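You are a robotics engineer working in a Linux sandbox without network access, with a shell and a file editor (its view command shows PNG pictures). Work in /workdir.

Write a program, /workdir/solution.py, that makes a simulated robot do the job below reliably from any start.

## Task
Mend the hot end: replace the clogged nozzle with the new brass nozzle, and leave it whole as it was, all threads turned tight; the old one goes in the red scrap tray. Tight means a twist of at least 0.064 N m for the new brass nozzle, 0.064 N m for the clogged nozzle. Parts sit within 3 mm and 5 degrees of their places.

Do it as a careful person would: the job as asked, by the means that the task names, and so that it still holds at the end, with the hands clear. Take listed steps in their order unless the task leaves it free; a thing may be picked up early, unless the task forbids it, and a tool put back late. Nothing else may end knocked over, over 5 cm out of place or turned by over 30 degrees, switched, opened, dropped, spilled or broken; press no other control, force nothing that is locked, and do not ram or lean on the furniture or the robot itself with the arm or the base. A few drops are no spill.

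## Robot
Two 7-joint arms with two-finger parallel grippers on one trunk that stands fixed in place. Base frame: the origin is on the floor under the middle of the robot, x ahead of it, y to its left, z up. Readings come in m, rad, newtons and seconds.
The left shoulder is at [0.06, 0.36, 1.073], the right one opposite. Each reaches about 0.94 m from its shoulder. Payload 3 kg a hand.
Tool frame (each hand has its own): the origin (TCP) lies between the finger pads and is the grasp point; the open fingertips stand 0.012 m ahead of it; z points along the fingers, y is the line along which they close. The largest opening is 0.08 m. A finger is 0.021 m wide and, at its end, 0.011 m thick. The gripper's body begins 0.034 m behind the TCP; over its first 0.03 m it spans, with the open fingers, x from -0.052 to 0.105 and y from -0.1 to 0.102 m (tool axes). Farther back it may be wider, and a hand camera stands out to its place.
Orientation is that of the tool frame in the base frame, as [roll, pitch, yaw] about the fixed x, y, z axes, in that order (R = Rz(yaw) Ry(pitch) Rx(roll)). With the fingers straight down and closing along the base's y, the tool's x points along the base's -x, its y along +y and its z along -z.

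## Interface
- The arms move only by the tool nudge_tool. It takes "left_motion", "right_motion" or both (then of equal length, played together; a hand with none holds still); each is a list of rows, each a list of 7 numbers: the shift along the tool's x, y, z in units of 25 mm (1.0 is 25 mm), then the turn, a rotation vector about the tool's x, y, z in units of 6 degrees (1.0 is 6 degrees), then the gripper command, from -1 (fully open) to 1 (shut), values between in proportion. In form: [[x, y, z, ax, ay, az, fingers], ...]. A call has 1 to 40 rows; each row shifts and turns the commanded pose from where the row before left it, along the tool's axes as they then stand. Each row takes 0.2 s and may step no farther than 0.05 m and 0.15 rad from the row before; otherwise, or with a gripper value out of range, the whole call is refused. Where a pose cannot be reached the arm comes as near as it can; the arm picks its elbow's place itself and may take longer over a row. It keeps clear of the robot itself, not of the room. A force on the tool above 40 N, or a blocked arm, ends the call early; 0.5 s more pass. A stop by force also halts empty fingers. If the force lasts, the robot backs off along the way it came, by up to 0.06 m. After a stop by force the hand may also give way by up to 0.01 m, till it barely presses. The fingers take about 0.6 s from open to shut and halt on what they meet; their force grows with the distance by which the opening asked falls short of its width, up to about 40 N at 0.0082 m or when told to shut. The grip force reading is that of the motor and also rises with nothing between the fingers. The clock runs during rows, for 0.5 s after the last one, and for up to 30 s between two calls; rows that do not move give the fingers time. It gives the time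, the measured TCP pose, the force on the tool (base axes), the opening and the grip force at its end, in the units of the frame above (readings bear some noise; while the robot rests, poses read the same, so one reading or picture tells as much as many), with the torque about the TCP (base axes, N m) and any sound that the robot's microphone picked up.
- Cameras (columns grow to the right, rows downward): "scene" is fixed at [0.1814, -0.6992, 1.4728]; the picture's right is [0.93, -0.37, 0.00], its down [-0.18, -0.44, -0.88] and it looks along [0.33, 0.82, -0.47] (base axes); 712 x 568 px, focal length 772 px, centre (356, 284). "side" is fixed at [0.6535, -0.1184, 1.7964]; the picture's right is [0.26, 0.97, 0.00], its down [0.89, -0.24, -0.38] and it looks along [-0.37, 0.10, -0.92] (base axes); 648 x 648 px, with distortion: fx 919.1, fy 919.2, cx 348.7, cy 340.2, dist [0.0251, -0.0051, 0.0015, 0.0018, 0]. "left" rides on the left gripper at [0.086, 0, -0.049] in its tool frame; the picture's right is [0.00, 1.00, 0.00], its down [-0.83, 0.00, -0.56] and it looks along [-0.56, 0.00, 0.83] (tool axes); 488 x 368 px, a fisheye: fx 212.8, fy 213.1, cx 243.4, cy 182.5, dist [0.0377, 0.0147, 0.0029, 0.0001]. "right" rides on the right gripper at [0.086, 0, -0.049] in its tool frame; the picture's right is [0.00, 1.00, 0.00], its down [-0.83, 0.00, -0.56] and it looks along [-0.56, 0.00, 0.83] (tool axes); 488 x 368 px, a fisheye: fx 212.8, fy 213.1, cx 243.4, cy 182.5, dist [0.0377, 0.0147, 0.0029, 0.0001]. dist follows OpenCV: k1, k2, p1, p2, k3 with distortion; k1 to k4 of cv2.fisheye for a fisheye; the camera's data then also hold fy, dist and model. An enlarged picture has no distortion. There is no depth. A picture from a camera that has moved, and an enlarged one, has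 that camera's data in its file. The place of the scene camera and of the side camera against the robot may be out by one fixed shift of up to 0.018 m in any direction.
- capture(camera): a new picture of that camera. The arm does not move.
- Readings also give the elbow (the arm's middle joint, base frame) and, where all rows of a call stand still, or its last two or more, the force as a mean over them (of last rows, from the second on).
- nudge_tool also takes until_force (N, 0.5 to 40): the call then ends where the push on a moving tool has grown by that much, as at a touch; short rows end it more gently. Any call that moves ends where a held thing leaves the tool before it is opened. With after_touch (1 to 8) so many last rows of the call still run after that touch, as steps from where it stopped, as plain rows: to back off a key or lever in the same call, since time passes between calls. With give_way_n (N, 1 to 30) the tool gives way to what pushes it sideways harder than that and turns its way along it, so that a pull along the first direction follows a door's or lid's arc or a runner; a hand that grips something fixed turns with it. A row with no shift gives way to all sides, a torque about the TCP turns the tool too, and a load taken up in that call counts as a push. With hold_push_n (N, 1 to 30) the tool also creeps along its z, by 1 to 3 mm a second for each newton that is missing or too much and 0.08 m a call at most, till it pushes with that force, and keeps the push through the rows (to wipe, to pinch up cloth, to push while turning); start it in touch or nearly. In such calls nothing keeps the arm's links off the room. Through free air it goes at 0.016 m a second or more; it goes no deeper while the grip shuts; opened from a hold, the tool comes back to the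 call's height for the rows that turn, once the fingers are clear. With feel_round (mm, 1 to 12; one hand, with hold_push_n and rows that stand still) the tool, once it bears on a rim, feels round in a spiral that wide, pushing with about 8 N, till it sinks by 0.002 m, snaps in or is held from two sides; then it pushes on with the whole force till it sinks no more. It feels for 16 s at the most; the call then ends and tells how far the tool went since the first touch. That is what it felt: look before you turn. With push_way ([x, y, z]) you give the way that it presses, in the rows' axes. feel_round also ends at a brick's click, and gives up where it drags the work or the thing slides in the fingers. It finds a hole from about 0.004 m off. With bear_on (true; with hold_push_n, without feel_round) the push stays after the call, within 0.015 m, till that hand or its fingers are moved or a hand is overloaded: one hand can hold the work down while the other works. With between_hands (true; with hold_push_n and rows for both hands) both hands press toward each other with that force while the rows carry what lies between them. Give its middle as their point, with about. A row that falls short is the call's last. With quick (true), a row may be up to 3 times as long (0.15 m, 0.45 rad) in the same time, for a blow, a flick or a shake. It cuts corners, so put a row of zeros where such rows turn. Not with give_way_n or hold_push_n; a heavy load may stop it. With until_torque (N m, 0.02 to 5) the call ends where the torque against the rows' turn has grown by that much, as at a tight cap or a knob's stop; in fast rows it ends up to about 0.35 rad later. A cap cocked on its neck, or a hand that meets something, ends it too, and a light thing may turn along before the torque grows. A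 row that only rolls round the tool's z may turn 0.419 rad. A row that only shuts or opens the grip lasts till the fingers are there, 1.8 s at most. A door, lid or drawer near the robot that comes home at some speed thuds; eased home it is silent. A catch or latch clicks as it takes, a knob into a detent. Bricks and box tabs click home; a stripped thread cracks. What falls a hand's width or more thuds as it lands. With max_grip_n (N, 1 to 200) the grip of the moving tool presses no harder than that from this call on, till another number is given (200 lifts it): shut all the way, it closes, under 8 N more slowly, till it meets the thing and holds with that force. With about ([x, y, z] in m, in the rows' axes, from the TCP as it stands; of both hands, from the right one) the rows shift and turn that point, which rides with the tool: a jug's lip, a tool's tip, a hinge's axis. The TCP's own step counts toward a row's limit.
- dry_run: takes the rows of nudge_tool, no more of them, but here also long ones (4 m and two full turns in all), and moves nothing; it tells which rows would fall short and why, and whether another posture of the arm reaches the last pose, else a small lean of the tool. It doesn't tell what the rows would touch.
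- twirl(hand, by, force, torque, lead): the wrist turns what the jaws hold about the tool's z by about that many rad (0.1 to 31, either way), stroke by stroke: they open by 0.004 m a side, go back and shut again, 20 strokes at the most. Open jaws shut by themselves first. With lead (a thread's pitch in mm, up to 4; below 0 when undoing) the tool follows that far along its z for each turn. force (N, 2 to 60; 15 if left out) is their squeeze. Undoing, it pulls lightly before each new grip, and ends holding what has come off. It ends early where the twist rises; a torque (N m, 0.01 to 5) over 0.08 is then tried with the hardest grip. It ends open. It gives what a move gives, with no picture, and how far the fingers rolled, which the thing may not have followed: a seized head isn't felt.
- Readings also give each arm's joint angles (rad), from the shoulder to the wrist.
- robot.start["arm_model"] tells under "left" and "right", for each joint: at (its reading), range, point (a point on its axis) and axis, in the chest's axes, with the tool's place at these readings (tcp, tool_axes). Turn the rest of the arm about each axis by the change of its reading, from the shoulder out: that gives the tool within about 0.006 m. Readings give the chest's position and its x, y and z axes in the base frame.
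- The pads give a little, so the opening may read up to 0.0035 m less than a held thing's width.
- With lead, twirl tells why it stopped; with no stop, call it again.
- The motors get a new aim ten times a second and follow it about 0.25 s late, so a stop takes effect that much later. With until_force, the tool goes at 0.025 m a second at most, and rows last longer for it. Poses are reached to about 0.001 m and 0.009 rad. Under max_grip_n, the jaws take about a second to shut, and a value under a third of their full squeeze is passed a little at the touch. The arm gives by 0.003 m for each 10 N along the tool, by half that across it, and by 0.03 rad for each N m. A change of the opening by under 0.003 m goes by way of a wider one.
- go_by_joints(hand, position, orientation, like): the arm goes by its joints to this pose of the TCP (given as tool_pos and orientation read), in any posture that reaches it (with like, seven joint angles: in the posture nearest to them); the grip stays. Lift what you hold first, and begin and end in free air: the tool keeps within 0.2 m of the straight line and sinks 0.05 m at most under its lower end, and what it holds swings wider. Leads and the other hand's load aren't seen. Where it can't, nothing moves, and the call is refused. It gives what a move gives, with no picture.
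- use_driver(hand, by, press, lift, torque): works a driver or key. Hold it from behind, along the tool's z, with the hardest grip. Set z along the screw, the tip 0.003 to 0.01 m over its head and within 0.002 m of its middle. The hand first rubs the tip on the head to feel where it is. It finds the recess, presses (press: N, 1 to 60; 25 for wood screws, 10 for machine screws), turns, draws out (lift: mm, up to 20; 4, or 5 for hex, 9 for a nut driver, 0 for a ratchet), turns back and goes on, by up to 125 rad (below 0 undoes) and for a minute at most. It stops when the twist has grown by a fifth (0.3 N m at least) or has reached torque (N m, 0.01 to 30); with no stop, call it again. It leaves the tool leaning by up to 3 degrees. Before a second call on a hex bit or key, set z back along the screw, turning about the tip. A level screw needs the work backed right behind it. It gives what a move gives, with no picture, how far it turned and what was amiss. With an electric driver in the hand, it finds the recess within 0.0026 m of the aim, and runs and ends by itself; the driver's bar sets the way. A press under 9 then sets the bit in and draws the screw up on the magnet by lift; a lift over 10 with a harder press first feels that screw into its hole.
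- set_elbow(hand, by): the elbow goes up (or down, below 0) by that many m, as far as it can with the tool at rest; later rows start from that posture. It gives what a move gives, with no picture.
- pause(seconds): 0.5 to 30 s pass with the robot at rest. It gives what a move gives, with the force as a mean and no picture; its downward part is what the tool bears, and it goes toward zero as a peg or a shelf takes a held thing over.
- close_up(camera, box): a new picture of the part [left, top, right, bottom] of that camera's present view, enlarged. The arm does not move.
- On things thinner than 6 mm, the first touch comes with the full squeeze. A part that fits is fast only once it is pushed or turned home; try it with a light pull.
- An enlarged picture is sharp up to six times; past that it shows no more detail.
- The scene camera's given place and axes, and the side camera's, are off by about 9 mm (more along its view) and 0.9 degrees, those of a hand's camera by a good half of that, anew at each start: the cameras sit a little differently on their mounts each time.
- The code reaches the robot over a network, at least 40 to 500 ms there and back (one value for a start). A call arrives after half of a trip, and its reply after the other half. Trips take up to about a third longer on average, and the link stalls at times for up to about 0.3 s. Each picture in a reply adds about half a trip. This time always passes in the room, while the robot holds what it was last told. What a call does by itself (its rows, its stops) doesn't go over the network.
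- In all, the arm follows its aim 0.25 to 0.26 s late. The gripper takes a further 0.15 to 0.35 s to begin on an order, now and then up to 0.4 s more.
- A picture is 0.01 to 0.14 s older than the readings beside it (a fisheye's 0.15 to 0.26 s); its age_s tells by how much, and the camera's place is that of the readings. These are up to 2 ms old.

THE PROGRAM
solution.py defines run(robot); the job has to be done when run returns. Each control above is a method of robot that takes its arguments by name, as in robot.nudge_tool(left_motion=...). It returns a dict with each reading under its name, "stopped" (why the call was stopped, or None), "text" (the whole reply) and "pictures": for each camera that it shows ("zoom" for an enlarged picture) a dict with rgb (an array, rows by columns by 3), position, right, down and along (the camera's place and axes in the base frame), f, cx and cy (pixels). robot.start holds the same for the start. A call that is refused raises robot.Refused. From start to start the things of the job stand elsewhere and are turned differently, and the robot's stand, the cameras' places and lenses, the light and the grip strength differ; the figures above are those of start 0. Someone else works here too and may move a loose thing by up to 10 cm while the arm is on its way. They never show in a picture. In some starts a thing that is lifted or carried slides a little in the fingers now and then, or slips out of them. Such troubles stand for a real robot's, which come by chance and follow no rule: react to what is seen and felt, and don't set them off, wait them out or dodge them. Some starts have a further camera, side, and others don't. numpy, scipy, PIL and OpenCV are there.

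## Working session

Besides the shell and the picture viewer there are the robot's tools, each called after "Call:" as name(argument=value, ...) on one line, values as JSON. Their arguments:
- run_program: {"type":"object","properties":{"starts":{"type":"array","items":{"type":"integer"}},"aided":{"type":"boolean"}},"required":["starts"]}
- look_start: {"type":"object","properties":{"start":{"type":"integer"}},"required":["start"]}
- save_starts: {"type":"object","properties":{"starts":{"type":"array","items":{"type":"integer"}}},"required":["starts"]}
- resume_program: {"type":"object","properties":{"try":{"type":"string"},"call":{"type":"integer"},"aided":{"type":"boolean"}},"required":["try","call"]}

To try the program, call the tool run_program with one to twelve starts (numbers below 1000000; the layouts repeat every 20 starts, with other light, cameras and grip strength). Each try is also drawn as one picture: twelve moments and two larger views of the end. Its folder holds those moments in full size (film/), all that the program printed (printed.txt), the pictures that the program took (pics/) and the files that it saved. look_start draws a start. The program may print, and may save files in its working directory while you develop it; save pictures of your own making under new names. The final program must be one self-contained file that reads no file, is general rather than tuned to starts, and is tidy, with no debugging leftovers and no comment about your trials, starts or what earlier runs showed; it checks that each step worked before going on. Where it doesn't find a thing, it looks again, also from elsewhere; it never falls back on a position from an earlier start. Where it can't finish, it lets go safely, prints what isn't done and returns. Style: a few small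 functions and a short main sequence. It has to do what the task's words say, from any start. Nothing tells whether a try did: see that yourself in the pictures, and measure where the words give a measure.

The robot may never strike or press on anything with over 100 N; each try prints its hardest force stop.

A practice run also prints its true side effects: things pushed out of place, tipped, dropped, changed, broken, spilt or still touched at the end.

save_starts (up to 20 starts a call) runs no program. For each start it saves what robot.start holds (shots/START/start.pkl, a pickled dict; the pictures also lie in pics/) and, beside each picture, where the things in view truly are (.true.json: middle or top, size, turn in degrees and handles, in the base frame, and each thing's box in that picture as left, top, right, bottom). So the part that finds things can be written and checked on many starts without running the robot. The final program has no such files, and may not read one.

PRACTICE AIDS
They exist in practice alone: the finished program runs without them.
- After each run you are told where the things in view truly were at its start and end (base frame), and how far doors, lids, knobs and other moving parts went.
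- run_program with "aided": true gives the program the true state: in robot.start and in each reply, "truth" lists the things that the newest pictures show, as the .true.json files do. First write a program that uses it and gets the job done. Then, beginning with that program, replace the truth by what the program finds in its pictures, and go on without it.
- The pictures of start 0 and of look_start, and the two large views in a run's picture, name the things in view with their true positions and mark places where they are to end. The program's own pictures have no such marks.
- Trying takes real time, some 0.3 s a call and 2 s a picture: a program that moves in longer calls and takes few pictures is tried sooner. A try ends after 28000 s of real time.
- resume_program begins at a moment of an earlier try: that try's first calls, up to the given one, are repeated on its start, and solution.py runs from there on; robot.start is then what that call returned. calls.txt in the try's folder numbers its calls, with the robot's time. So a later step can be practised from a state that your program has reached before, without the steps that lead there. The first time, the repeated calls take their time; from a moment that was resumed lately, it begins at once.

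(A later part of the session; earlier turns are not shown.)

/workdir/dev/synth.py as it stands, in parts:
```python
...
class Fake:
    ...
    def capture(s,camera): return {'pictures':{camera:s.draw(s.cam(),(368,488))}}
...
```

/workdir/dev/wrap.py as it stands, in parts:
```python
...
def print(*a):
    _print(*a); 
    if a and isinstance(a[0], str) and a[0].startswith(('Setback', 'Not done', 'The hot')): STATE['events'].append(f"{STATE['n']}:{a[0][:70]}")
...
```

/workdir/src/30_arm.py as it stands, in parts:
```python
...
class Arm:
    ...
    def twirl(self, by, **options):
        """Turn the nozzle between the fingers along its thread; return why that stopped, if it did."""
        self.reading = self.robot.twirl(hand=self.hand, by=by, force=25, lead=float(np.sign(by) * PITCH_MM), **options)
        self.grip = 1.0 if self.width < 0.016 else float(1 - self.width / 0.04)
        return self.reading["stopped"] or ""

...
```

View /workdir/m.png

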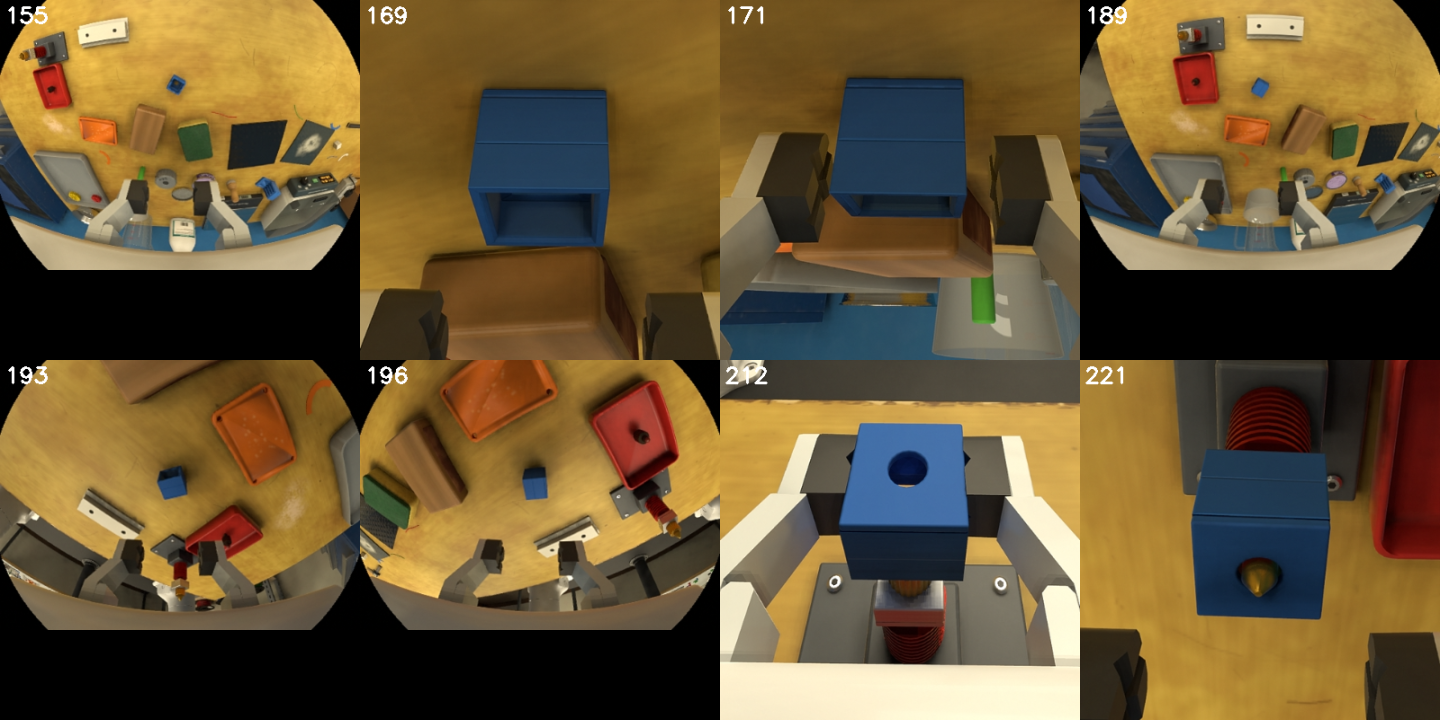

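Call:
run_program(starts=[170,171,172,173,174,175,176,177,178,179,180,181])

```text
start 170: the program ran to its end; ended at 724 s after 189 calls; force stops 0; side effects: none; picture: runs/052_start170/film.png
truly, at the start (base frame, m): new brass nozzle middle [0.239, 0.089, 0.913], turned 162.0 degrees; silicone sock middle [0.335, 0.06, 0.972], turned -90.0 degrees; clogged nozzle middle [0.335, 0.06, 0.976], turned -90.0 degrees; scrap top [0.41, 0.143, 0.904], turned 105.0 degrees; sponge middle [0.56, 0.375, 0.916]; filament end middle [0.5, 0.435, 0.901], turned -90.0 degrees; spare build plate middle [0.59, 0.54, 0.902], turned -83.0 degrees; sanding block middle [0.535, 0.265, 0.914], turned -18.0 degrees; sample tray middle [0.76, -0.04, 0.914], turned -90.0 degrees; bed glue tin middle [0.72, 0.41, 0.91], turned -114.0 degrees; felt dauber middle [0.735, 0.5, 0.935], turned -90.0 degrees; printed fit gauge middle [0.7, 0.3, 0.914], turned -70.0 degrees; printed test pin middle [0.67, 0.235, 0.925], turned -90.0 degrees; peeled brim middle [0.635, 0.126, 0.9], turned 40.0 degrees; printed box cover middle [0.54, 0.14, 0.907], turned -99.0 degrees; sample gear middle [0.86, -0.09, 0.91], turned -90.0 degrees
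truly, at the end (base frame, m): new brass nozzle middle [0.335, 0.06, 0.976], turned 176.0 degrees; silicone sock middle [0.335, 0.06, 0.972], turned -90.0 degrees; clogged nozzle middle [0.415, 0.142, 0.917], turned 128.0 degrees; scrap top [0.41, 0.143, 0.904], turned 105.0 degrees; filament end middle [0.5, 0.435, 0.901], turned -90.0 degrees; spare build plate middle [0.59, 0.54, 0.902], turned -83.0 degrees; sponge middle [0.56, 0.375, 0.916]
The hot end is mended.

start 171: the program ran to its end; ended at 503 s after 167 calls; force stops 0; side effects: none; picture: runs/052_start171/film.png
truly, at the start (base frame, m): new brass nozzle middle [0.285, 0.078, 0.913], turned -78.0 degrees; silicone sock middle [0.335, 0.01, 0.972], turned -90.0 degrees; clogged nozzle middle [0.335, 0.01, 0.976], turned -90.0 degrees; scrap top [0.353, -0.087, 0.904], turned -85.0 degrees; sponge middle [0.56, 0.325, 0.916]; sanding block middle [0.535, 0.215, 0.914], turned -18.0 degrees; sample tray middle [0.76, -0.09, 0.914], turned -90.0 degrees; printed test pin middle [0.67, 0.185, 0.925], turned -90.0 degrees; sample gear middle [0.86, -0.14, 0.91], turned -90.0 degrees; printed fit gauge middle [0.7, 0.25, 0.914], turned -70.0 degrees; printed box cover middle [0.54, 0.09, 0.907], turned -99.0 degrees; nozzle holder middle [0.325, 0.145, 0.907], turned -90.0 degrees; bed glue tin middle [0.72, 0.36, 0.91], turned -114.0 degrees; spare build plate middle [0.59, 0.49, 0.902], turned -83.0 degrees; peeled brim middle [0.635, 0.076, 0.9], turned 40.0 degrees; red scrap tray middle [0.353, -0.087, 0.911], turned -85.0 degrees
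truly, at the end (base frame, m): new brass nozzle middle [0.335, 0.01, 0.976], turned 35.0 degrees; silicone sock middle [0.335, 0.01, 0.972], turned -90.0 degrees; clogged nozzle middle [0.356, -0.085, 0.917], turned -156.0 degrees; scrap top [0.353, -0.086, 0.904], turned -85.0 degrees; spare build plate middle [0.59, 0.49, 0.902], turned -83.0 degrees
Setback: the new brass nozzle has moved
The hot end is mended.

start 172: the program ran to its end; ended at 693 s after 241 calls; force stops 0; side effects: none; picture: runs/052_start172/film.png
truly, at the start (base frame, m): new brass nozzle middle [0.219, 0.017, 0.913], turned -179.0 degrees; silicone sock middle [0.285, -0.04, 0.972], turned -90.0 degrees; clogged nozzle middle [0.285, -0.04, 0.976], turned -90.0 degrees; scrap top [0.368, -0.026, 0.904], turned 74.0 degrees; printed test pin middle [0.62, 0.135, 0.925], turned -90.0 degrees; printed fit gauge middle [0.65, 0.2, 0.914], turned -70.0 degrees; bed glue tin middle [0.67, 0.31, 0.91], turned -114.0 degrees; sponge middle [0.51, 0.275, 0.916]; glue tin lid middle [0.74, 0.25, 0.904], turned -90.0 degrees; soaking tub middle [0.76, 0.08, 0.938], turned -90.0 degrees; sanding block middle [0.485, 0.165, 0.914], turned -18.0 degrees; felt dauber middle [0.685, 0.4, 0.935], turned -90.0 degrees; peeled brim middle [0.585, 0.026, 0.9], turned 40.0 degrees; printed box cover middle [0.49, 0.04, 0.907], turned -99.0 degrees; filament end middle [0.449, 0.335, 0.901], turned -90.0 degrees; spare build plate middle [0.54, 0.44, 0.902], turned -83.0 degrees
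truly, at the end (base frame, m): new brass nozzle middle [0.285, -0.04, 0.976], turned -73.0 degrees; silicone sock middle [0.285, -0.04, 0.972], turned -90.0 degrees; clogged nozzle middle [0.369, -0.026, 0.917], turned 161.0 degrees; scrap top [0.368, -0.025, 0.904], turned 74.0 degrees; spare build plate middle [0.54, 0.44, 0.902], turned -83.0 degrees
Setback: the new brass nozzle slipped out of the fingers
Setback: the new brass nozzle is for the other arm to reach
Setback: the new brass nozzle slipped out of the fingers
The hot end is mended.

start 173: the program ran to its end; ended at 537 s after 180 calls; force stops 0; side effects: none; picture: runs/052_start173/film.png
truly, at the start (base frame, m): new brass nozzle middle [0.425, -0.107, 0.913], turned -151.0 degrees; silicone sock middle [0.335, -0.09, 0.972], turned -90.0 degrees; clogged nozzle middle [0.335, -0.09, 0.976], turned -90.0 degrees; scrap top [0.412, 0.012, 0.904], turned 100.0 degrees; printed test pin middle [0.67, 0.085, 0.925], turned -90.0 degrees; printed fit gauge middle [0.7, 0.15, 0.914], turned -70.0 degrees; sanding block middle [0.535, 0.115, 0.914], turned -18.0 degrees; sponge middle [0.56, 0.225, 0.916]; bed glue tin middle [0.72, 0.26, 0.91], turned -114.0 degrees; soaking tub middle [0.81, 0.03, 0.938], turned -90.0 degrees; peeled brim middle [0.635, -0.024, 0.9], turned 40.0 degrees; glue tin lid middle [0.79, 0.2, 0.904], turned -90.0 degrees; printed box cover middle [0.54, -0.01, 0.907], turned -99.0 degrees; felt dauber middle [0.735, 0.35, 0.935], turned -90.0 degrees; filament end middle [0.499, 0.285, 0.901], turned -90.0 degrees; red scrap tray middle [0.412, 0.012, 0.911], turned 100.0 degrees
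truly, at the end (base frame, m): new brass nozzle middle [0.335, -0.09, 0.976], turned -133.0 degrees; silicone sock middle [0.335, -0.09, 0.972], turned -90.0 degrees; clogged nozzle middle [0.413, 0.013, 0.917], turned -117.0 degrees; scrap top [0.412, 0.012, 0.904], turned 100.0 degrees
Setback: the silicone sock slipped out of the fingers
The hot end is mended.

start 174: the program ran to its end; ended at 520 s after 155 calls; force stops 0; side effects: none; picture: runs/052_start174/film.png
truly, at the start (base frame, m): new brass nozzle middle [0.477, 0.008, 0.913], turned 126.0 degrees; silicone sock middle [0.335, 0.01, 0.972], turned -90.0 degrees; clogged nozzle middle [0.335, 0.01, 0.976], turned -90.0 degrees; scrap top [0.407, -0.039, 0.904], turned -95.0 degrees; sanding block middle [0.535, 0.215, 0.914], turned -18.0 degrees; sponge middle [0.56, 0.325, 0.916]; printed test pin middle [0.67, 0.185, 0.925], turned -90.0 degrees; printed box cover middle [0.54, 0.09, 0.907], turned -99.0 degrees; filament end middle [0.499, 0.385, 0.901], turned -90.0 degrees; printed fit gauge middle [0.7, 0.25, 0.914], turned -70.0 degrees; nozzle holder middle [0.325, 0.145, 0.907], turned -90.0 degrees; peeled brim middle [0.635, 0.076, 0.9], turned 40.0 degrees; sample tray middle [0.76, -0.09, 0.914], turned -90.0 degrees; bed glue tin middle [0.72, 0.36, 0.91], turned -114.0 degrees; red scrap tray middle [0.407, -0.039, 0.911], turned -95.0 degrees
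truly, at the end (base frame, m): new brass nozzle middle [0.335, 0.01, 0.976], turned 48.0 degrees; silicone sock middle [0.335, 0.01, 0.972], turned -90.0 degrees; clogged nozzle middle [0.407, -0.038, 0.917], turned -44.0 degrees; scrap top [0.407, -0.039, 0.904], turned -95.0 degrees; spare build plate middle [0.59, 0.49, 0.902], turned -83.0 degrees; filament end middle [0.499, 0.385, 0.901], turned -90.0 degrees
The hot end is mended.

start 175: the program ran to its end; ended at 528 s after 152 calls; force stops 0; side effects: none; picture: runs/052_start175/film.png
truly, at the start (base frame, m): new brass nozzle middle [0.342, 0.28, 0.913], turned 140.0 degrees; silicone sock middle [0.385, 0.06, 0.972], turned -90.0 degrees; clogged nozzle middle [0.385, 0.06, 0.976], turned -90.0 degrees; scrap top [0.473, 0.084, 0.904], turned -4.0 degrees; filament end middle [0.549, 0.435, 0.901], turned -90.0 degrees; sponge middle [0.61, 0.375, 0.916]; sanding block middle [0.585, 0.265, 0.914], turned -18.0 degrees; nozzle holder middle [0.375, 0.195, 0.907], turned -90.0 degrees; red scrap tray middle [0.473, 0.084, 0.911], turned -4.0 degrees; printed box cover middle [0.59, 0.14, 0.907], turned -99.0 degrees; peeled brim middle [0.685, 0.126, 0.9], turned 40.0 degrees; spare build plate middle [0.64, 0.54, 0.902], turned -83.0 degrees; sample tray middle [0.81, -0.04, 0.914], turned -90.0 degrees
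truly, at the end (base frame, m): new brass nozzle middle [0.385, 0.06, 0.976], turned 141.0 degrees; silicone sock middle [0.385, 0.06, 0.972], turned -90.0 degrees; clogged nozzle middle [0.474, 0.084, 0.917], turned 29.0 degrees; scrap top [0.473, 0.084, 0.904], turned -4.0 degrees; filament end middle [0.549, 0.435, 0.901], turned -90.0 degrees; spare build plate middle [0.64, 0.54, 0.902], turned -83.0 degrees
The hot end is mended.

start 176: the program ran to its end; ended at 496 s after 182 calls; force stops 0; side effects: none; picture: runs/052_start176/film.png
truly, at the start (base frame, m): new brass nozzle middle [0.534, 0.048, 0.913], turned -37.0 degrees; silicone sock middle [0.485, -0.04, 0.972], turned -90.0 degrees; clogged nozzle middle [0.485, -0.04, 0.976], turned -90.0 degrees; scrap top [0.554, -0.1, 0.904], turned -108.0 degrees; nozzle holder middle [0.475, 0.095, 0.907], turned -90.0 degrees; red scrap tray middle [0.554, -0.1, 0.911], turned -108.0 degrees; sanding block middle [0.685, 0.165, 0.914], turned -18.0 degrees; printed box cover middle [0.69, 0.04, 0.907], turned -99.0 degrees
truly, at the end (base frame, m): new brass nozzle middle [0.485, -0.04, 0.976], turned 91.0 degrees; silicone sock middle [0.485, -0.04, 0.972], turned -91.0 degrees; clogged nozzle middle [0.557, -0.1, 0.917], turned -37.0 degrees; scrap top [0.554, -0.1, 0.904], turned -108.0 degrees
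Setback: the new brass nozzle has moved
Setback: it found no way there; nothing moved
The hot end is mended.

start 177: the program ran to its end; ended at 611 s after 241 calls; force stops 0; side effects: none; picture: runs/052_start177/film.png
truly, at the start (base frame, m): new brass nozzle middle [0.263, 0.043, 0.913], turned 71.0 degrees; silicone sock middle [0.335, 0.01, 0.972], turned -90.0 degrees; clogged nozzle middle [0.335, 0.01, 0.976], turned -90.0 degrees; scrap top [0.317, -0.081, 0.904], turned 171.0 degrees; sanding block middle [0.535, 0.215, 0.914], turned -18.0 degrees; printed box cover middle [0.54, 0.09, 0.907], turned -99.0 degrees; printed test pin middle [0.67, 0.185, 0.925], turned -90.0 degrees; nozzle holder middle [0.325, 0.145, 0.907], turned -90.0 degrees; sponge middle [0.56, 0.325, 0.916]; peeled brim middle [0.635, 0.076, 0.9], turned 40.0 degrees; printed fit gauge middle [0.7, 0.25, 0.914], turned -70.0 degrees; filament end middle [0.5, 0.385, 0.901], turned -90.0 degrees; red scrap tray middle [0.317, -0.081, 0.911], turned 171.0 degrees; soaking tub middle [0.81, 0.13, 0.938], turned -90.0 degrees; bed glue tin middle [0.72, 0.36, 0.91], turned -114.0 degrees
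truly, at the end (base frame, m): new brass nozzle middle [0.335, 0.01, 0.976], turned -34.0 degrees; silicone sock middle [0.335, 0.01, 0.972], turned -90.0 degrees; clogged nozzle middle [0.317, -0.081, 0.917], turned -61.0 degrees; scrap top [0.317, -0.081, 0.904], turned 171.0 degrees; spare build plate middle [0.59, 0.49, 0.902], turned -83.0 degrees; filament end middle [0.5, 0.385, 0.901], turned -90.0 degrees
Setback: the new brass nozzle has moved
Setback: the new brass nozzle is for the other arm to reach
Setback: the new brass nozzle has to be taken anew
Setback: the silicone sock does not go into its place
The hot end is mended.

start 178: the program ran to its end; ended at 495 s after 144 calls; force stops 0; side effects: none; picture: runs/052_start178/film.png
truly, at the start (base frame, m): new brass nozzle middle [0.459, 0.128, 0.913], turned 4.0 degrees; silicone sock middle [0.385, 0.06, 0.972], turned -90.0 degrees; clogged nozzle middle [0.385, 0.06, 0.976], turned -90.0 degrees; scrap top [0.471, 0.011, 0.904], turned 47.0 degrees; sponge middle [0.61, 0.375, 0.916]; sanding block middle [0.585, 0.265, 0.914], turned -18.0 degrees; printed test pin middle [0.72, 0.235, 0.925], turned -90.0 degrees; filament end middle [0.55, 0.435, 0.901], turned -90.0 degrees; printed fit gauge middle [0.75, 0.3, 0.914], turned -70.0 degrees; red scrap tray middle [0.471, 0.011, 0.911], turned 47.0 degrees; bed glue tin middle [0.77, 0.41, 0.91], turned -114.0 degrees; printed box cover middle [0.59, 0.14, 0.907], turned -99.0 degrees; spare build plate middle [0.64, 0.54, 0.902], turned -83.0 degrees; felt dauber middle [0.785, 0.5, 0.935], turned -90.0 degrees; peeled brim middle [0.685, 0.126, 0.9], turned 40.0 degrees; glue tin lid middle [0.84, 0.35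, 0.904], turned -90.0 degrees
truly, at the end (base frame, m): new brass nozzle middle [0.385, 0.06, 0.976], turned 51.0 degrees; silicone sock middle [0.385, 0.06, 0.972], turned -90.0 degrees; clogged nozzle middle [0.471, 0.01, 0.917], turned 150.0 degrees; scrap top [0.471, 0.011, 0.904], turned 47.0 degrees; filament end middle [0.55, 0.435, 0.901], turned -90.0 degrees
The hot end is mended.

start 179: the program ran to its end; ended at 525 s after 154 calls; force stops 0; side effects: none; picture: runs/052_start179/film.png
truly, at the start (base frame, m): new brass nozzle middle [0.456, 0.026, 0.919], turned -85.0 degrees; silicone sock middle [0.435, 0.06, 0.972], turned -90.0 degrees; clogged nozzle middle [0.435, 0.06, 0.976], turned -90.0 degrees; scrap top [0.435, -0.09, 0.904], turned -90.0 degrees; sponge middle [0.66, 0.375, 0.916]; sanding block middle [0.635, 0.265, 0.914], turned -18.0 degrees; filament end middle [0.599, 0.435, 0.901], turned -90.0 degrees; printed test pin middle [0.77, 0.235, 0.925], turned -90.0 degrees; printed box cover middle [0.64, 0.14, 0.907], turned -99.0 degrees; printed fit gauge middle [0.8, 0.3, 0.914], turned -70.0 degrees; nozzle holder middle [0.425, 0.195, 0.907], turned -90.0 degrees; bed glue tin middle [0.82, 0.41, 0.91], turned -114.0 degrees; spare build plate middle [0.69, 0.54, 0.902], turned -83.0 degrees; peeled brim middle [0.735, 0.126, 0.9], turned 40.0 degrees; felt dauber middle [0.835, 0.5, 0.935], turned -90.0 degrees; red scrap tray middle [0.435, -0.09, 0.911], turned -90.0 degrees
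truly, at the end (base frame, m): new brass nozzle middle [0.435, 0.06, 0.976], turned -115.0 degrees; silicone sock middle [0.435, 0.06, 0.972], turned -91.0 degrees; clogged nozzle middle [0.436, -0.091, 0.917], turned 158.0 degrees; scrap top [0.435, -0.09, 0.904], turned -90.0 degrees
The hot end is mended.

start 180: the program ran to its end; ended at 492 s after 158 calls; force stops 0; side effects: none; picture: runs/052_start180/film.png
truly, at the start (base frame, m): new brass nozzle middle [0.41, -0.084, 0.913], turned -115.0 degrees; silicone sock middle [0.485, 0.01, 0.972], turned -90.0 degrees; clogged nozzle middle [0.485, 0.01, 0.976], turned -90.0 degrees; scrap top [0.485, -0.14, 0.904], turned -90.0 degrees; red scrap tray middle [0.485, -0.14, 0.911], turned -90.0 degrees; sanding block middle [0.685, 0.215, 0.914], turned -18.0 degrees; sponge middle [0.71, 0.325, 0.916]; nozzle holder middle [0.475, 0.145, 0.907], turned -90.0 degrees; printed box cover middle [0.69, 0.09, 0.907], turned -99.0 degrees; printed test pin middle [0.82, 0.185, 0.925], turned -90.0 degrees; printed fit gauge middle [0.85, 0.25, 0.914], turned -70.0 degrees; peeled brim middle [0.785, 0.076, 0.9], turned 40.0 degrees
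truly, at the end (base frame, m): new brass nozzle middle [0.485, 0.01, 0.976], turned -115.0 degrees; silicone sock middle [0.485, 0.01, 0.972], turned -90.0 degrees; clogged nozzle middle [0.484, -0.141, 0.917], turned -21.0 degrees; scrap top [0.486, -0.14, 0.904], turned -90.0 degrees
The hot end is mended.

start 181: the program ran to its end; ended at 480 s after 151 calls; force stops 0; side effects: none; picture: runs/052_start181/film.png
truly, at the start (base frame, m): new brass nozzle middle [0.274, 0.036, 0.913], turned -84.0 degrees; silicone sock middle [0.335, 0.06, 0.972], turned -90.0 degrees; clogged nozzle middle [0.335, 0.06, 0.976], turned -90.0 degrees; scrap top [0.335, -0.09, 0.904], turned -90.0 degrees; sanding block middle [0.535, 0.265, 0.914], turned -18.0 degrees; printed box cover middle [0.54, 0.14, 0.907], turned -99.0 degrees; printed test pin middle [0.67, 0.235, 0.925], turned -90.0 degrees; sponge middle [0.56, 0.375, 0.916]; red scrap tray middle [0.335, -0.09, 0.911], turned -90.0 degrees; nozzle holder middle [0.325, 0.195, 0.907], turned -90.0 degrees; peeled brim middle [0.635, 0.126, 0.9], turned 40.0 degrees; printed fit gauge middle [0.7, 0.3, 0.914], turned -70.0 degrees; filament end middle [0.5, 0.435, 0.901], turned -90.0 degrees; sample tray middle [0.76, -0.04, 0.914], turned -90.0 degrees
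truly, at the end (base frame, m): new brass nozzle middle [0.335, 0.06, 0.976], turned -98.0 degrees; silicone sock middle [0.335, 0.06, 0.972], turned -90.0 degrees; clogged nozzle middle [0.338, -0.09, 0.917], turned 168.0 degrees; scrap top [0.335, -0.09, 0.904], turned -90.0 degrees; filament end middle [0.5, 0.435, 0.901], turned -90.0 degrees; spare build plate middle [0.59, 0.54, 0.902], turned -83.0 degrees; sponge middle [0.56, 0.375, 0.916]
The hot end is mended.
```

```bash
cd /workdir && for r in runs/05[12]_*; do echo -n "${r#runs/}:$(grep -c twirl $r/calls.txt) "; done; echo; grep -n twirl runs/052_start170/calls.txt; grep -n twirl runs/052_start161/calls.txt runs/051_start161/calls.txt 2>/dev/null; ls runs/052_start170/pics | grep png | tail -8 | tr '\n' ' '; cmp solution.py cand_051.py && echo same
```

```text
051_start158:4 051_start159:4 051_start160:4 051_start161:6 051_start162:5 051_start163:4 051_start164:4 051_start165:4 051_start166:6 051_start167:4 051_start168:4 051_start169:4 052_start170:6 052_start171:4 052_start172:5 052_start173:4 052_start174:4 052_start175:4 052_start176:4 052_start177:4 052_start178:4 052_start179:4 052_start180:4 052_start181:4 
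73:73 213.7 s twirl
76:76 289.6 s twirl
126:126 443.0 s twirl
134:134 525.9 s twirl
141:141 599.0 s twirl
150:150 650.8 s twirl
runs/051_start161/calls.txt:63:63 171.8 s twirl
runs/051_start161/calls.txt:65:65 245.7 s twirl
runs/051_start161/calls.txt:110:110 375.3 s twirl
runs/051_start161/calls.txt:118:118 455.1 s twirl
runs/051_start161/calls.txt:127:127 537.4 s twirl
runs/051_start161/calls.txt:133:133 574.3 s twirl
189_zoom.png 190_right.png 192_zoom.png 193_right.png 198_zoom.png 204_zoom.png 210_zoom.png 218_zoom.png same
```

View /workdir/runs/052_start177/film.png

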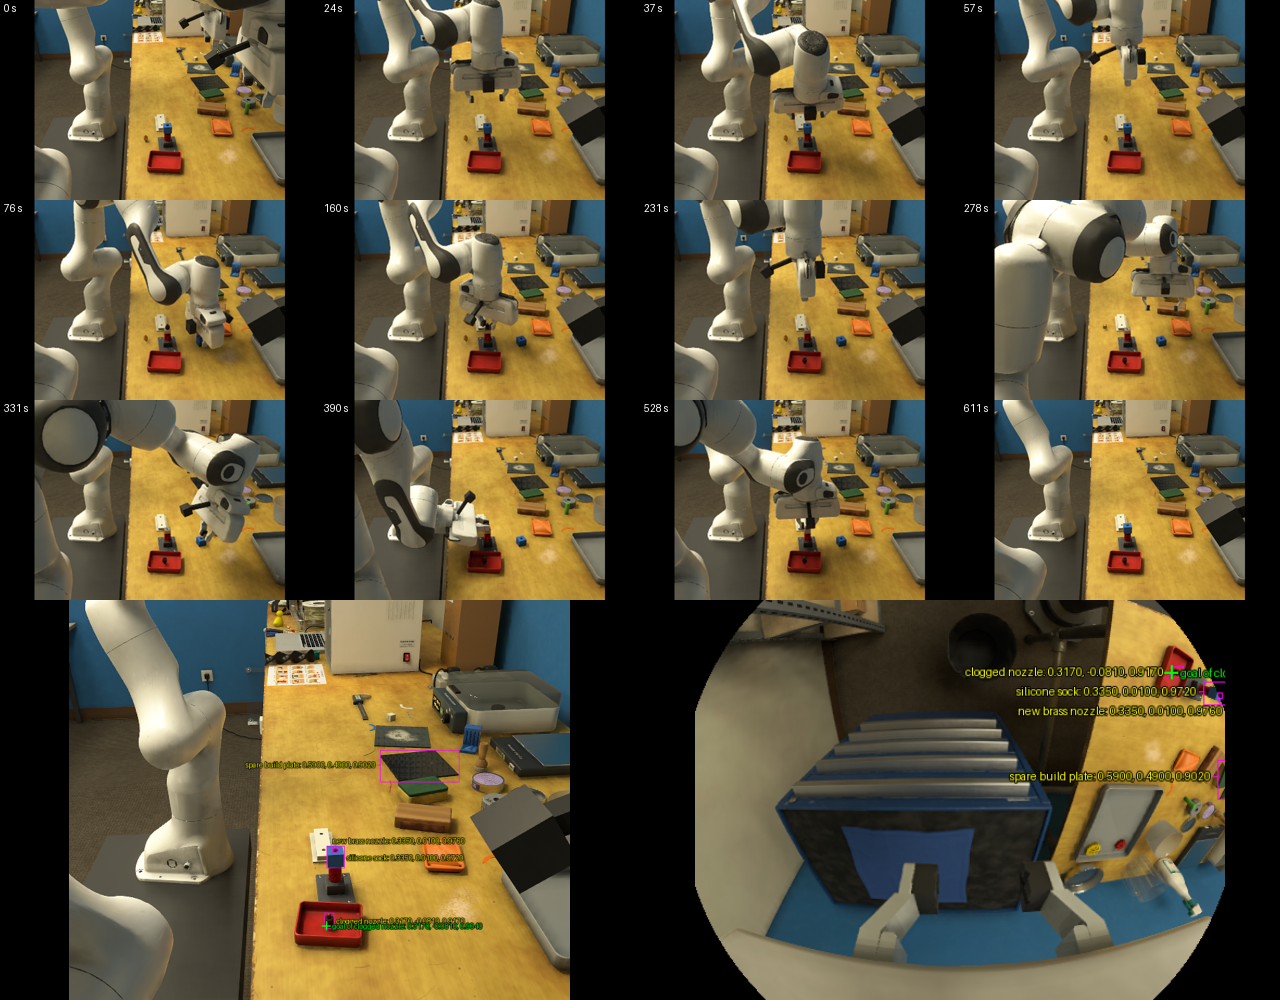

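```bash
cd /workdir && cat > solution.py <<'EOF'
def run(robot):
    hand = min(("left", "right"), key=lambda h: robot.start[h + "_tool_pos"][2])
    def nozzle():
        r = robot.capture(camera=hand)
        return [(t["centre"], t["yaw"]) for t in r.get("truth", []) if t["name"] == "new brass nozzle"]
    print(hand, "tightening ended with:", robot.start["stopped"], nozzle())
    for torque in (0.064, 0.08, 0.1):
        r = robot.twirl(hand=hand, by=-0.6, force=40, torque=torque)
        print(torque, "->", r["stopped"], [l for l in r["text"].split("\n") if "rolled" in l], nozzle())
EOF
```

```text
(no output)
```

Call:
resume_program(try="052_start170", call=150, aided=true)

```text
start 170: the program ran to its end; ended at 632 s after 7 calls; force stops 0; side effects: none; picture: runs/053_start170/film.png
truly, at the start (base frame, m): new brass nozzle middle [0.239, 0.089, 0.913], turned 162.0 degrees; silicone sock middle [0.335, 0.06, 0.972], turned -90.0 degrees; clogged nozzle middle [0.335, 0.06, 0.976], turned -90.0 degrees; scrap top [0.41, 0.143, 0.904], turned 105.0 degrees; sponge middle [0.56, 0.375, 0.916]; filament end middle [0.5, 0.435, 0.901], turned -90.0 degrees; spare build plate middle [0.59, 0.54, 0.902], turned -83.0 degrees; sanding block middle [0.535, 0.265, 0.914], turned -18.0 degrees; sample tray middle [0.76, -0.04, 0.914], turned -90.0 degrees; bed glue tin middle [0.72, 0.41, 0.91], turned -114.0 degrees; felt dauber middle [0.735, 0.5, 0.935], turned -90.0 degrees; printed fit gauge middle [0.7, 0.3, 0.914], turned -70.0 degrees; printed test pin middle [0.67, 0.235, 0.925], turned -90.0 degrees; peeled brim middle [0.635, 0.126, 0.9], turned 40.0 degrees; printed box cover middle [0.54, 0.14, 0.907], turned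 -99.0 degrees; sample gear middle [0.86, -0.09, 0.91], turned -90.0 degrees
truly, at the end (base frame, m): new brass nozzle middle [0.335, 0.06, 0.976], turned -122.0 degrees; silicone sock middle [0.398, -0.034, 0.912], turned -75.0 degrees; clogged nozzle middle [0.413, 0.143, 0.917], turned 15.0 degrees; scrap top [0.41, 0.144, 0.904], turned 105.0 degrees; red scrap tray middle [0.41, 0.144, 0.911], turned 105.0 degrees; nozzle holder middle [0.325, 0.195, 0.907], turned -90.0 degrees; printed box cover middle [0.54, 0.14, 0.907], turned -99.0 degrees; sanding block middle [0.535, 0.265, 0.914], turned -18.0 degrees; peeled brim middle [0.635, 0.126, 0.9], turned 40.0 degrees; printed test pin middle [0.67, 0.235, 0.925], turned -90.0 degrees; sponge middle [0.56, 0.375, 0.916]; filament end middle [0.5, 0.435, 0.901], turned -90.0 degrees; spare build plate middle [0.59, 0.54, 0.902], turned -83.0 degrees; printed fit gauge middle [0.7, 0.3, 0.914], turned -70.0 degrees; sample tray middle [0.76, -0.04, 0.914], turned -90.0 degrees
right tightening ended with: the twist at the wrist rose to the torque asked for [([0.335, 0.06, 0.976], 174.0)]
0.064 -> the twist at the wrist rose to the torque asked for ['fingers rolled: -0.035'] [([0.335, 0.06, 0.976], 174.0)]
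0.08 -> None ['fingers rolled: -0.593'] [([0.335, 0.06, 0.976], -156.0)]
0.1 -> None ['fingers rolled: -0.593'] [([0.335, 0.06, 0.976], -122.0)]
```

```bash
cd /workdir && cp cand_051.py solution.py && cmp solution.py runs/052_start181/solution.py && echo "solution.py restored, identical to the tested file"
```

```text
solution.py restored, identical to the tested file
```

```bash
cd /workdir && for d in runs/*; do if [ -f $d/solution.py ] && [ $(wc -l < $d/solution.py) -lt 120 ]; then echo "$d $(wc -l < $d/solution.py) $(grep -c -E 'twirl|until_torque' $d/solution.py)"; fi; done | tr '\n' ';'; echo; ls runs | grep -E '^03[4-9]' | tr '\n' ' '
```

```text
runs/002_start0 96 0;runs/003_start0 114 0;runs/004_start0 97 1;runs/005_start0 113 1;runs/006_start0 110 1;runs/007_start0 100 0;runs/008_start0 92 1;runs/009_start0 114 0;runs/010_start0 95 0;runs/034_start141 13 1;runs/035_start135 13 1;runs/036_start139 13 1;runs/037_start141 13 0;runs/038_start139 13 0;runs/039_start139 13 0;runs/053_start170 9 1;
034_start141 035_start135 036_start139 037_start141 038_start139 039_start139 
```

```bash
cd /workdir && cat runs/034_start141/solution.py; for r in 034_start141 035_start135 036_start139; do echo "== $r"; cut -c1-220 runs/$r/printed.txt | head -12; done; cat runs/037_start141/solution.py; for r in 037_start141 038_start139 039_start139; do echo "== $r"; cut -c1-260 runs/$r/printed.txt | head -22; done
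```

```text
import numpy as np
def run(robot):
    hand=min(('left','right'),key=lambda h: robot.start[h+'_tool_pos'][2])
    print('twirl said:',robot.start['stopped'])
    def go(rows): return robot.nudge_tool(**{hand+'_motion':rows},max_grip_n=200)
    def tz(g,n=4): return np.mean([go([[0,0,0,0,0,0,g]])[hand+'_wrist_torque'][2] for _ in range(n)])
    g=1-robot.start[hand+'_gripper_width']/0.04
    zero=tz(g,8)
    go([[0,0,0,0,0,0,1]]*6)
    out=[round(tz(1)-zero,3)]
    for k in range(14):
        r=go([[0,0,0,0,0,-0.25,1]]); out.append(round(tz(1,3)-zero,3))
    print('torque while undoing by 1.5 deg steps:',[float(o) for o in out])
== 034_start141
twirl said: the twist at the wrist rose to the torque asked for
torque while undoing by 1.5 deg steps: [0.03, -0.07, -0.09, -0.08, -0.077, -0.043, -0.067, -0.07, -0.053, -0.047, -0.04, -0.04, -0.023, -0.01, -0.023]
== 035_start135
twirl said: the twist at the wrist rose to the torque asked for
torque while undoing by 1.5 deg steps: [-0.009, -0.068, -0.075, -0.075, -0.088, -0.081, -0.081, -0.031, -0.025, -0.058, -0.031, -0.041, -0.028, -0.035, -0.028]
== 036_start139
twirl said: the twist at the wrist rose to the torque asked for
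torque while undoing by 1.5 deg steps: [-0.04, -0.052, -0.092, -0.068, -0.072, -0.058, -0.058, -0.058, -0.068, -0.028, -0.065, -0.045, -0.042, -0.015, -0.018]
import numpy as np
def run(robot):
    hand=min(('left','right'),key=lambda h: robot.start[h+'_tool_pos'][2])
    way=1 if robot.start['time']>300 else -1
    def go(rows): return robot.nudge_tool(**{hand+'_motion':rows},max_grip_n=200)
    def tz(g,n=4): return np.mean([go([[0,0,0,0,0,0,g]])[hand+'_wrist_torque'][2] for _ in range(n)])
    g=1-robot.start[hand+'_gripper_width']/0.04
    zero=tz(g,12)
    go([[0,0,0,0,0,0,1]]*8)
    out=[round(tz(1)-zero,3)]
    for k in range(6 if way>0 else 12):
        r=go([[0,0,0,0,0,way*0.25,1]]); out.append(round(tz(1,6)-zero,3))
    print('way',way,'grip',r[hand+'_gripper_force'],[float(o) for o in out])
== 037_start141
way 1 grip 42.2 [0.002, 0.07, 0.11, 0.123, 0.133, 0.078, 0.147]
== 038_start139
way 1 grip 47.8 [-0.025, 0.059, 0.128, 0.119, 0.057, 0.047, 0.011]
== 039_start139
way -1 grip 48.0 [0.012, -0.111, -0.104, -0.106, -0.089, -0.094, -0.078, -0.072, -0.069, -0.066, -0.073, -0.054, -0.059]
```

```bash
cd /workdir && grep twirl runs/051_start166/calls.txt | tail -1; grep twirl runs/052_start178/calls.txt | tail -1; cat > solution.py <<'EOF'
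def run(robot):
    hand = min(("left", "right"), key=lambda h: robot.start[h + "_tool_pos"][2])
    def nozzle():
        r = robot.capture(camera=hand)
        return [t["yaw"] for t in r.get("truth", []) if t["name"] == "new brass nozzle"]
    print(hand, "tightening ended with:", robot.start["stopped"], nozzle())
    for torque in (0.064, 0.07, 0.08, 0.09):
        r = robot.twirl(hand=hand, by=-0.6, force=40, torque=torque)
        print(torque, "->", "held" if r["stopped"] else "turned", [l for l in r["text"].split("\n") if "rolled" in l], nozzle())
        if not r["stopped"]:
            break
EOF
```

```text
126 528.4 s twirl
109 425.8 s twirl
```

Call:
resume_program(try="051_start161", call=133, aided=true)

```text
start 161: the program ran to its end; ended at 574 s after 7 calls; force stops 0; side effects: none; picture: runs/054_start161/film.png
truly, at the start (base frame, m): new brass nozzle middle [0.274, 0.036, 0.913], turned -84.0 degrees; silicone sock middle [0.335, 0.06, 0.972], turned -90.0 degrees; clogged nozzle middle [0.335, 0.06, 0.976], turned -90.0 degrees; scrap top [0.335, -0.09, 0.904], turned -90.0 degrees; sponge middle [0.56, 0.375, 0.916]; sanding block middle [0.535, 0.265, 0.914], turned -18.0 degrees; filament end middle [0.5, 0.435, 0.901], turned -90.0 degrees; printed test pin middle [0.67, 0.235, 0.925], turned -90.0 degrees; printed fit gauge middle [0.7, 0.3, 0.914], turned -70.0 degrees; bed glue tin middle [0.72, 0.41, 0.91], turned -114.0 degrees; spare build plate middle [0.59, 0.54, 0.902], turned -83.0 degrees; felt dauber middle [0.735, 0.5, 0.935], turned -90.0 degrees; printed box cover middle [0.54, 0.14, 0.907], turned -99.0 degrees; glue tin lid middle [0.79, 0.35, 0.904], turned -90.0 degrees; peeled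 brim middle [0.635, 0.126, 0.9], turned 40.0 degrees; sample tray middle [0.76, -0.04, 0.914], turned -90.0 degrees
truly, at the end (base frame, m): new brass nozzle middle [0.335, 0.06, 0.976], turned -57.0 degrees; silicone sock middle [0.45, 0.059, 0.912], turned -165.0 degrees; clogged nozzle middle [0.336, -0.09, 0.917], turned -149.0 degrees; scrap top [0.335, -0.09, 0.904], turned -90.0 degrees; nozzle holder middle [0.325, 0.195, 0.907], turned -90.0 degrees; red scrap tray middle [0.335, -0.09, 0.911], turned -90.0 degrees; printed box cover middle [0.54, 0.14, 0.907], turned -99.0 degrees; sanding block middle [0.535, 0.265, 0.914], turned -18.0 degrees; peeled brim middle [0.635, 0.126, 0.9], turned 40.0 degrees; printed test pin middle [0.67, 0.235, 0.925], turned -90.0 degrees; sponge middle [0.56, 0.375, 0.916]; printed fit gauge middle [0.7, 0.3, 0.914], turned -70.0 degrees; sample tray middle [0.76, -0.04, 0.914], turned -90.0 degrees
left tightening ended with: None [-100.0]
0.064 -> held ['fingers rolled: -0.017'] [-94.0]
0.07 -> held ['fingers rolled: -0.017'] [-92.0]
0.08 -> turned ['fingers rolled: -0.593'] [-57.0]
```

```bash
cd /workdir && cp cand_051.py solution.py && cmp solution.py runs/052_start181/solution.py && cmp solution.py runs/051_start158/solution.py && python3 -m py_compile solution.py && echo "final file = the one tested in all 24 tries" && grep -c -i -E "truth|open\(|development" solution.py; grep -h Setback runs/05[12]_*/printed.txt | sort | uniq -c; grep -l slipped runs/05[12]_*/printed.txt | wc -l; grep -l "has moved" runs/05[12]_*/printed.txt | wc -l
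```

```text
final file = the one tested in all 24 tries
0
      1 Setback: it found no way there; nothing moved
      1 Setback: something is in the way of the silicone sock
      3 Setback: the new brass nozzle has moved
      1 Setback: the new brass nozzle has to be taken anew
      2 Setback: the new brass nozzle is for the other arm to reach
      2 Setback: the new brass nozzle slipped out of the fingers
      1 Setback: the silicone sock does not go into its place
      1 Setback: the silicone sock finds no rest there
      2 Setback: the silicone sock has moved
      1 Setback: the silicone sock has to be taken anew
      4 Setback: the silicone sock slipped out of the fingers
5
5
```

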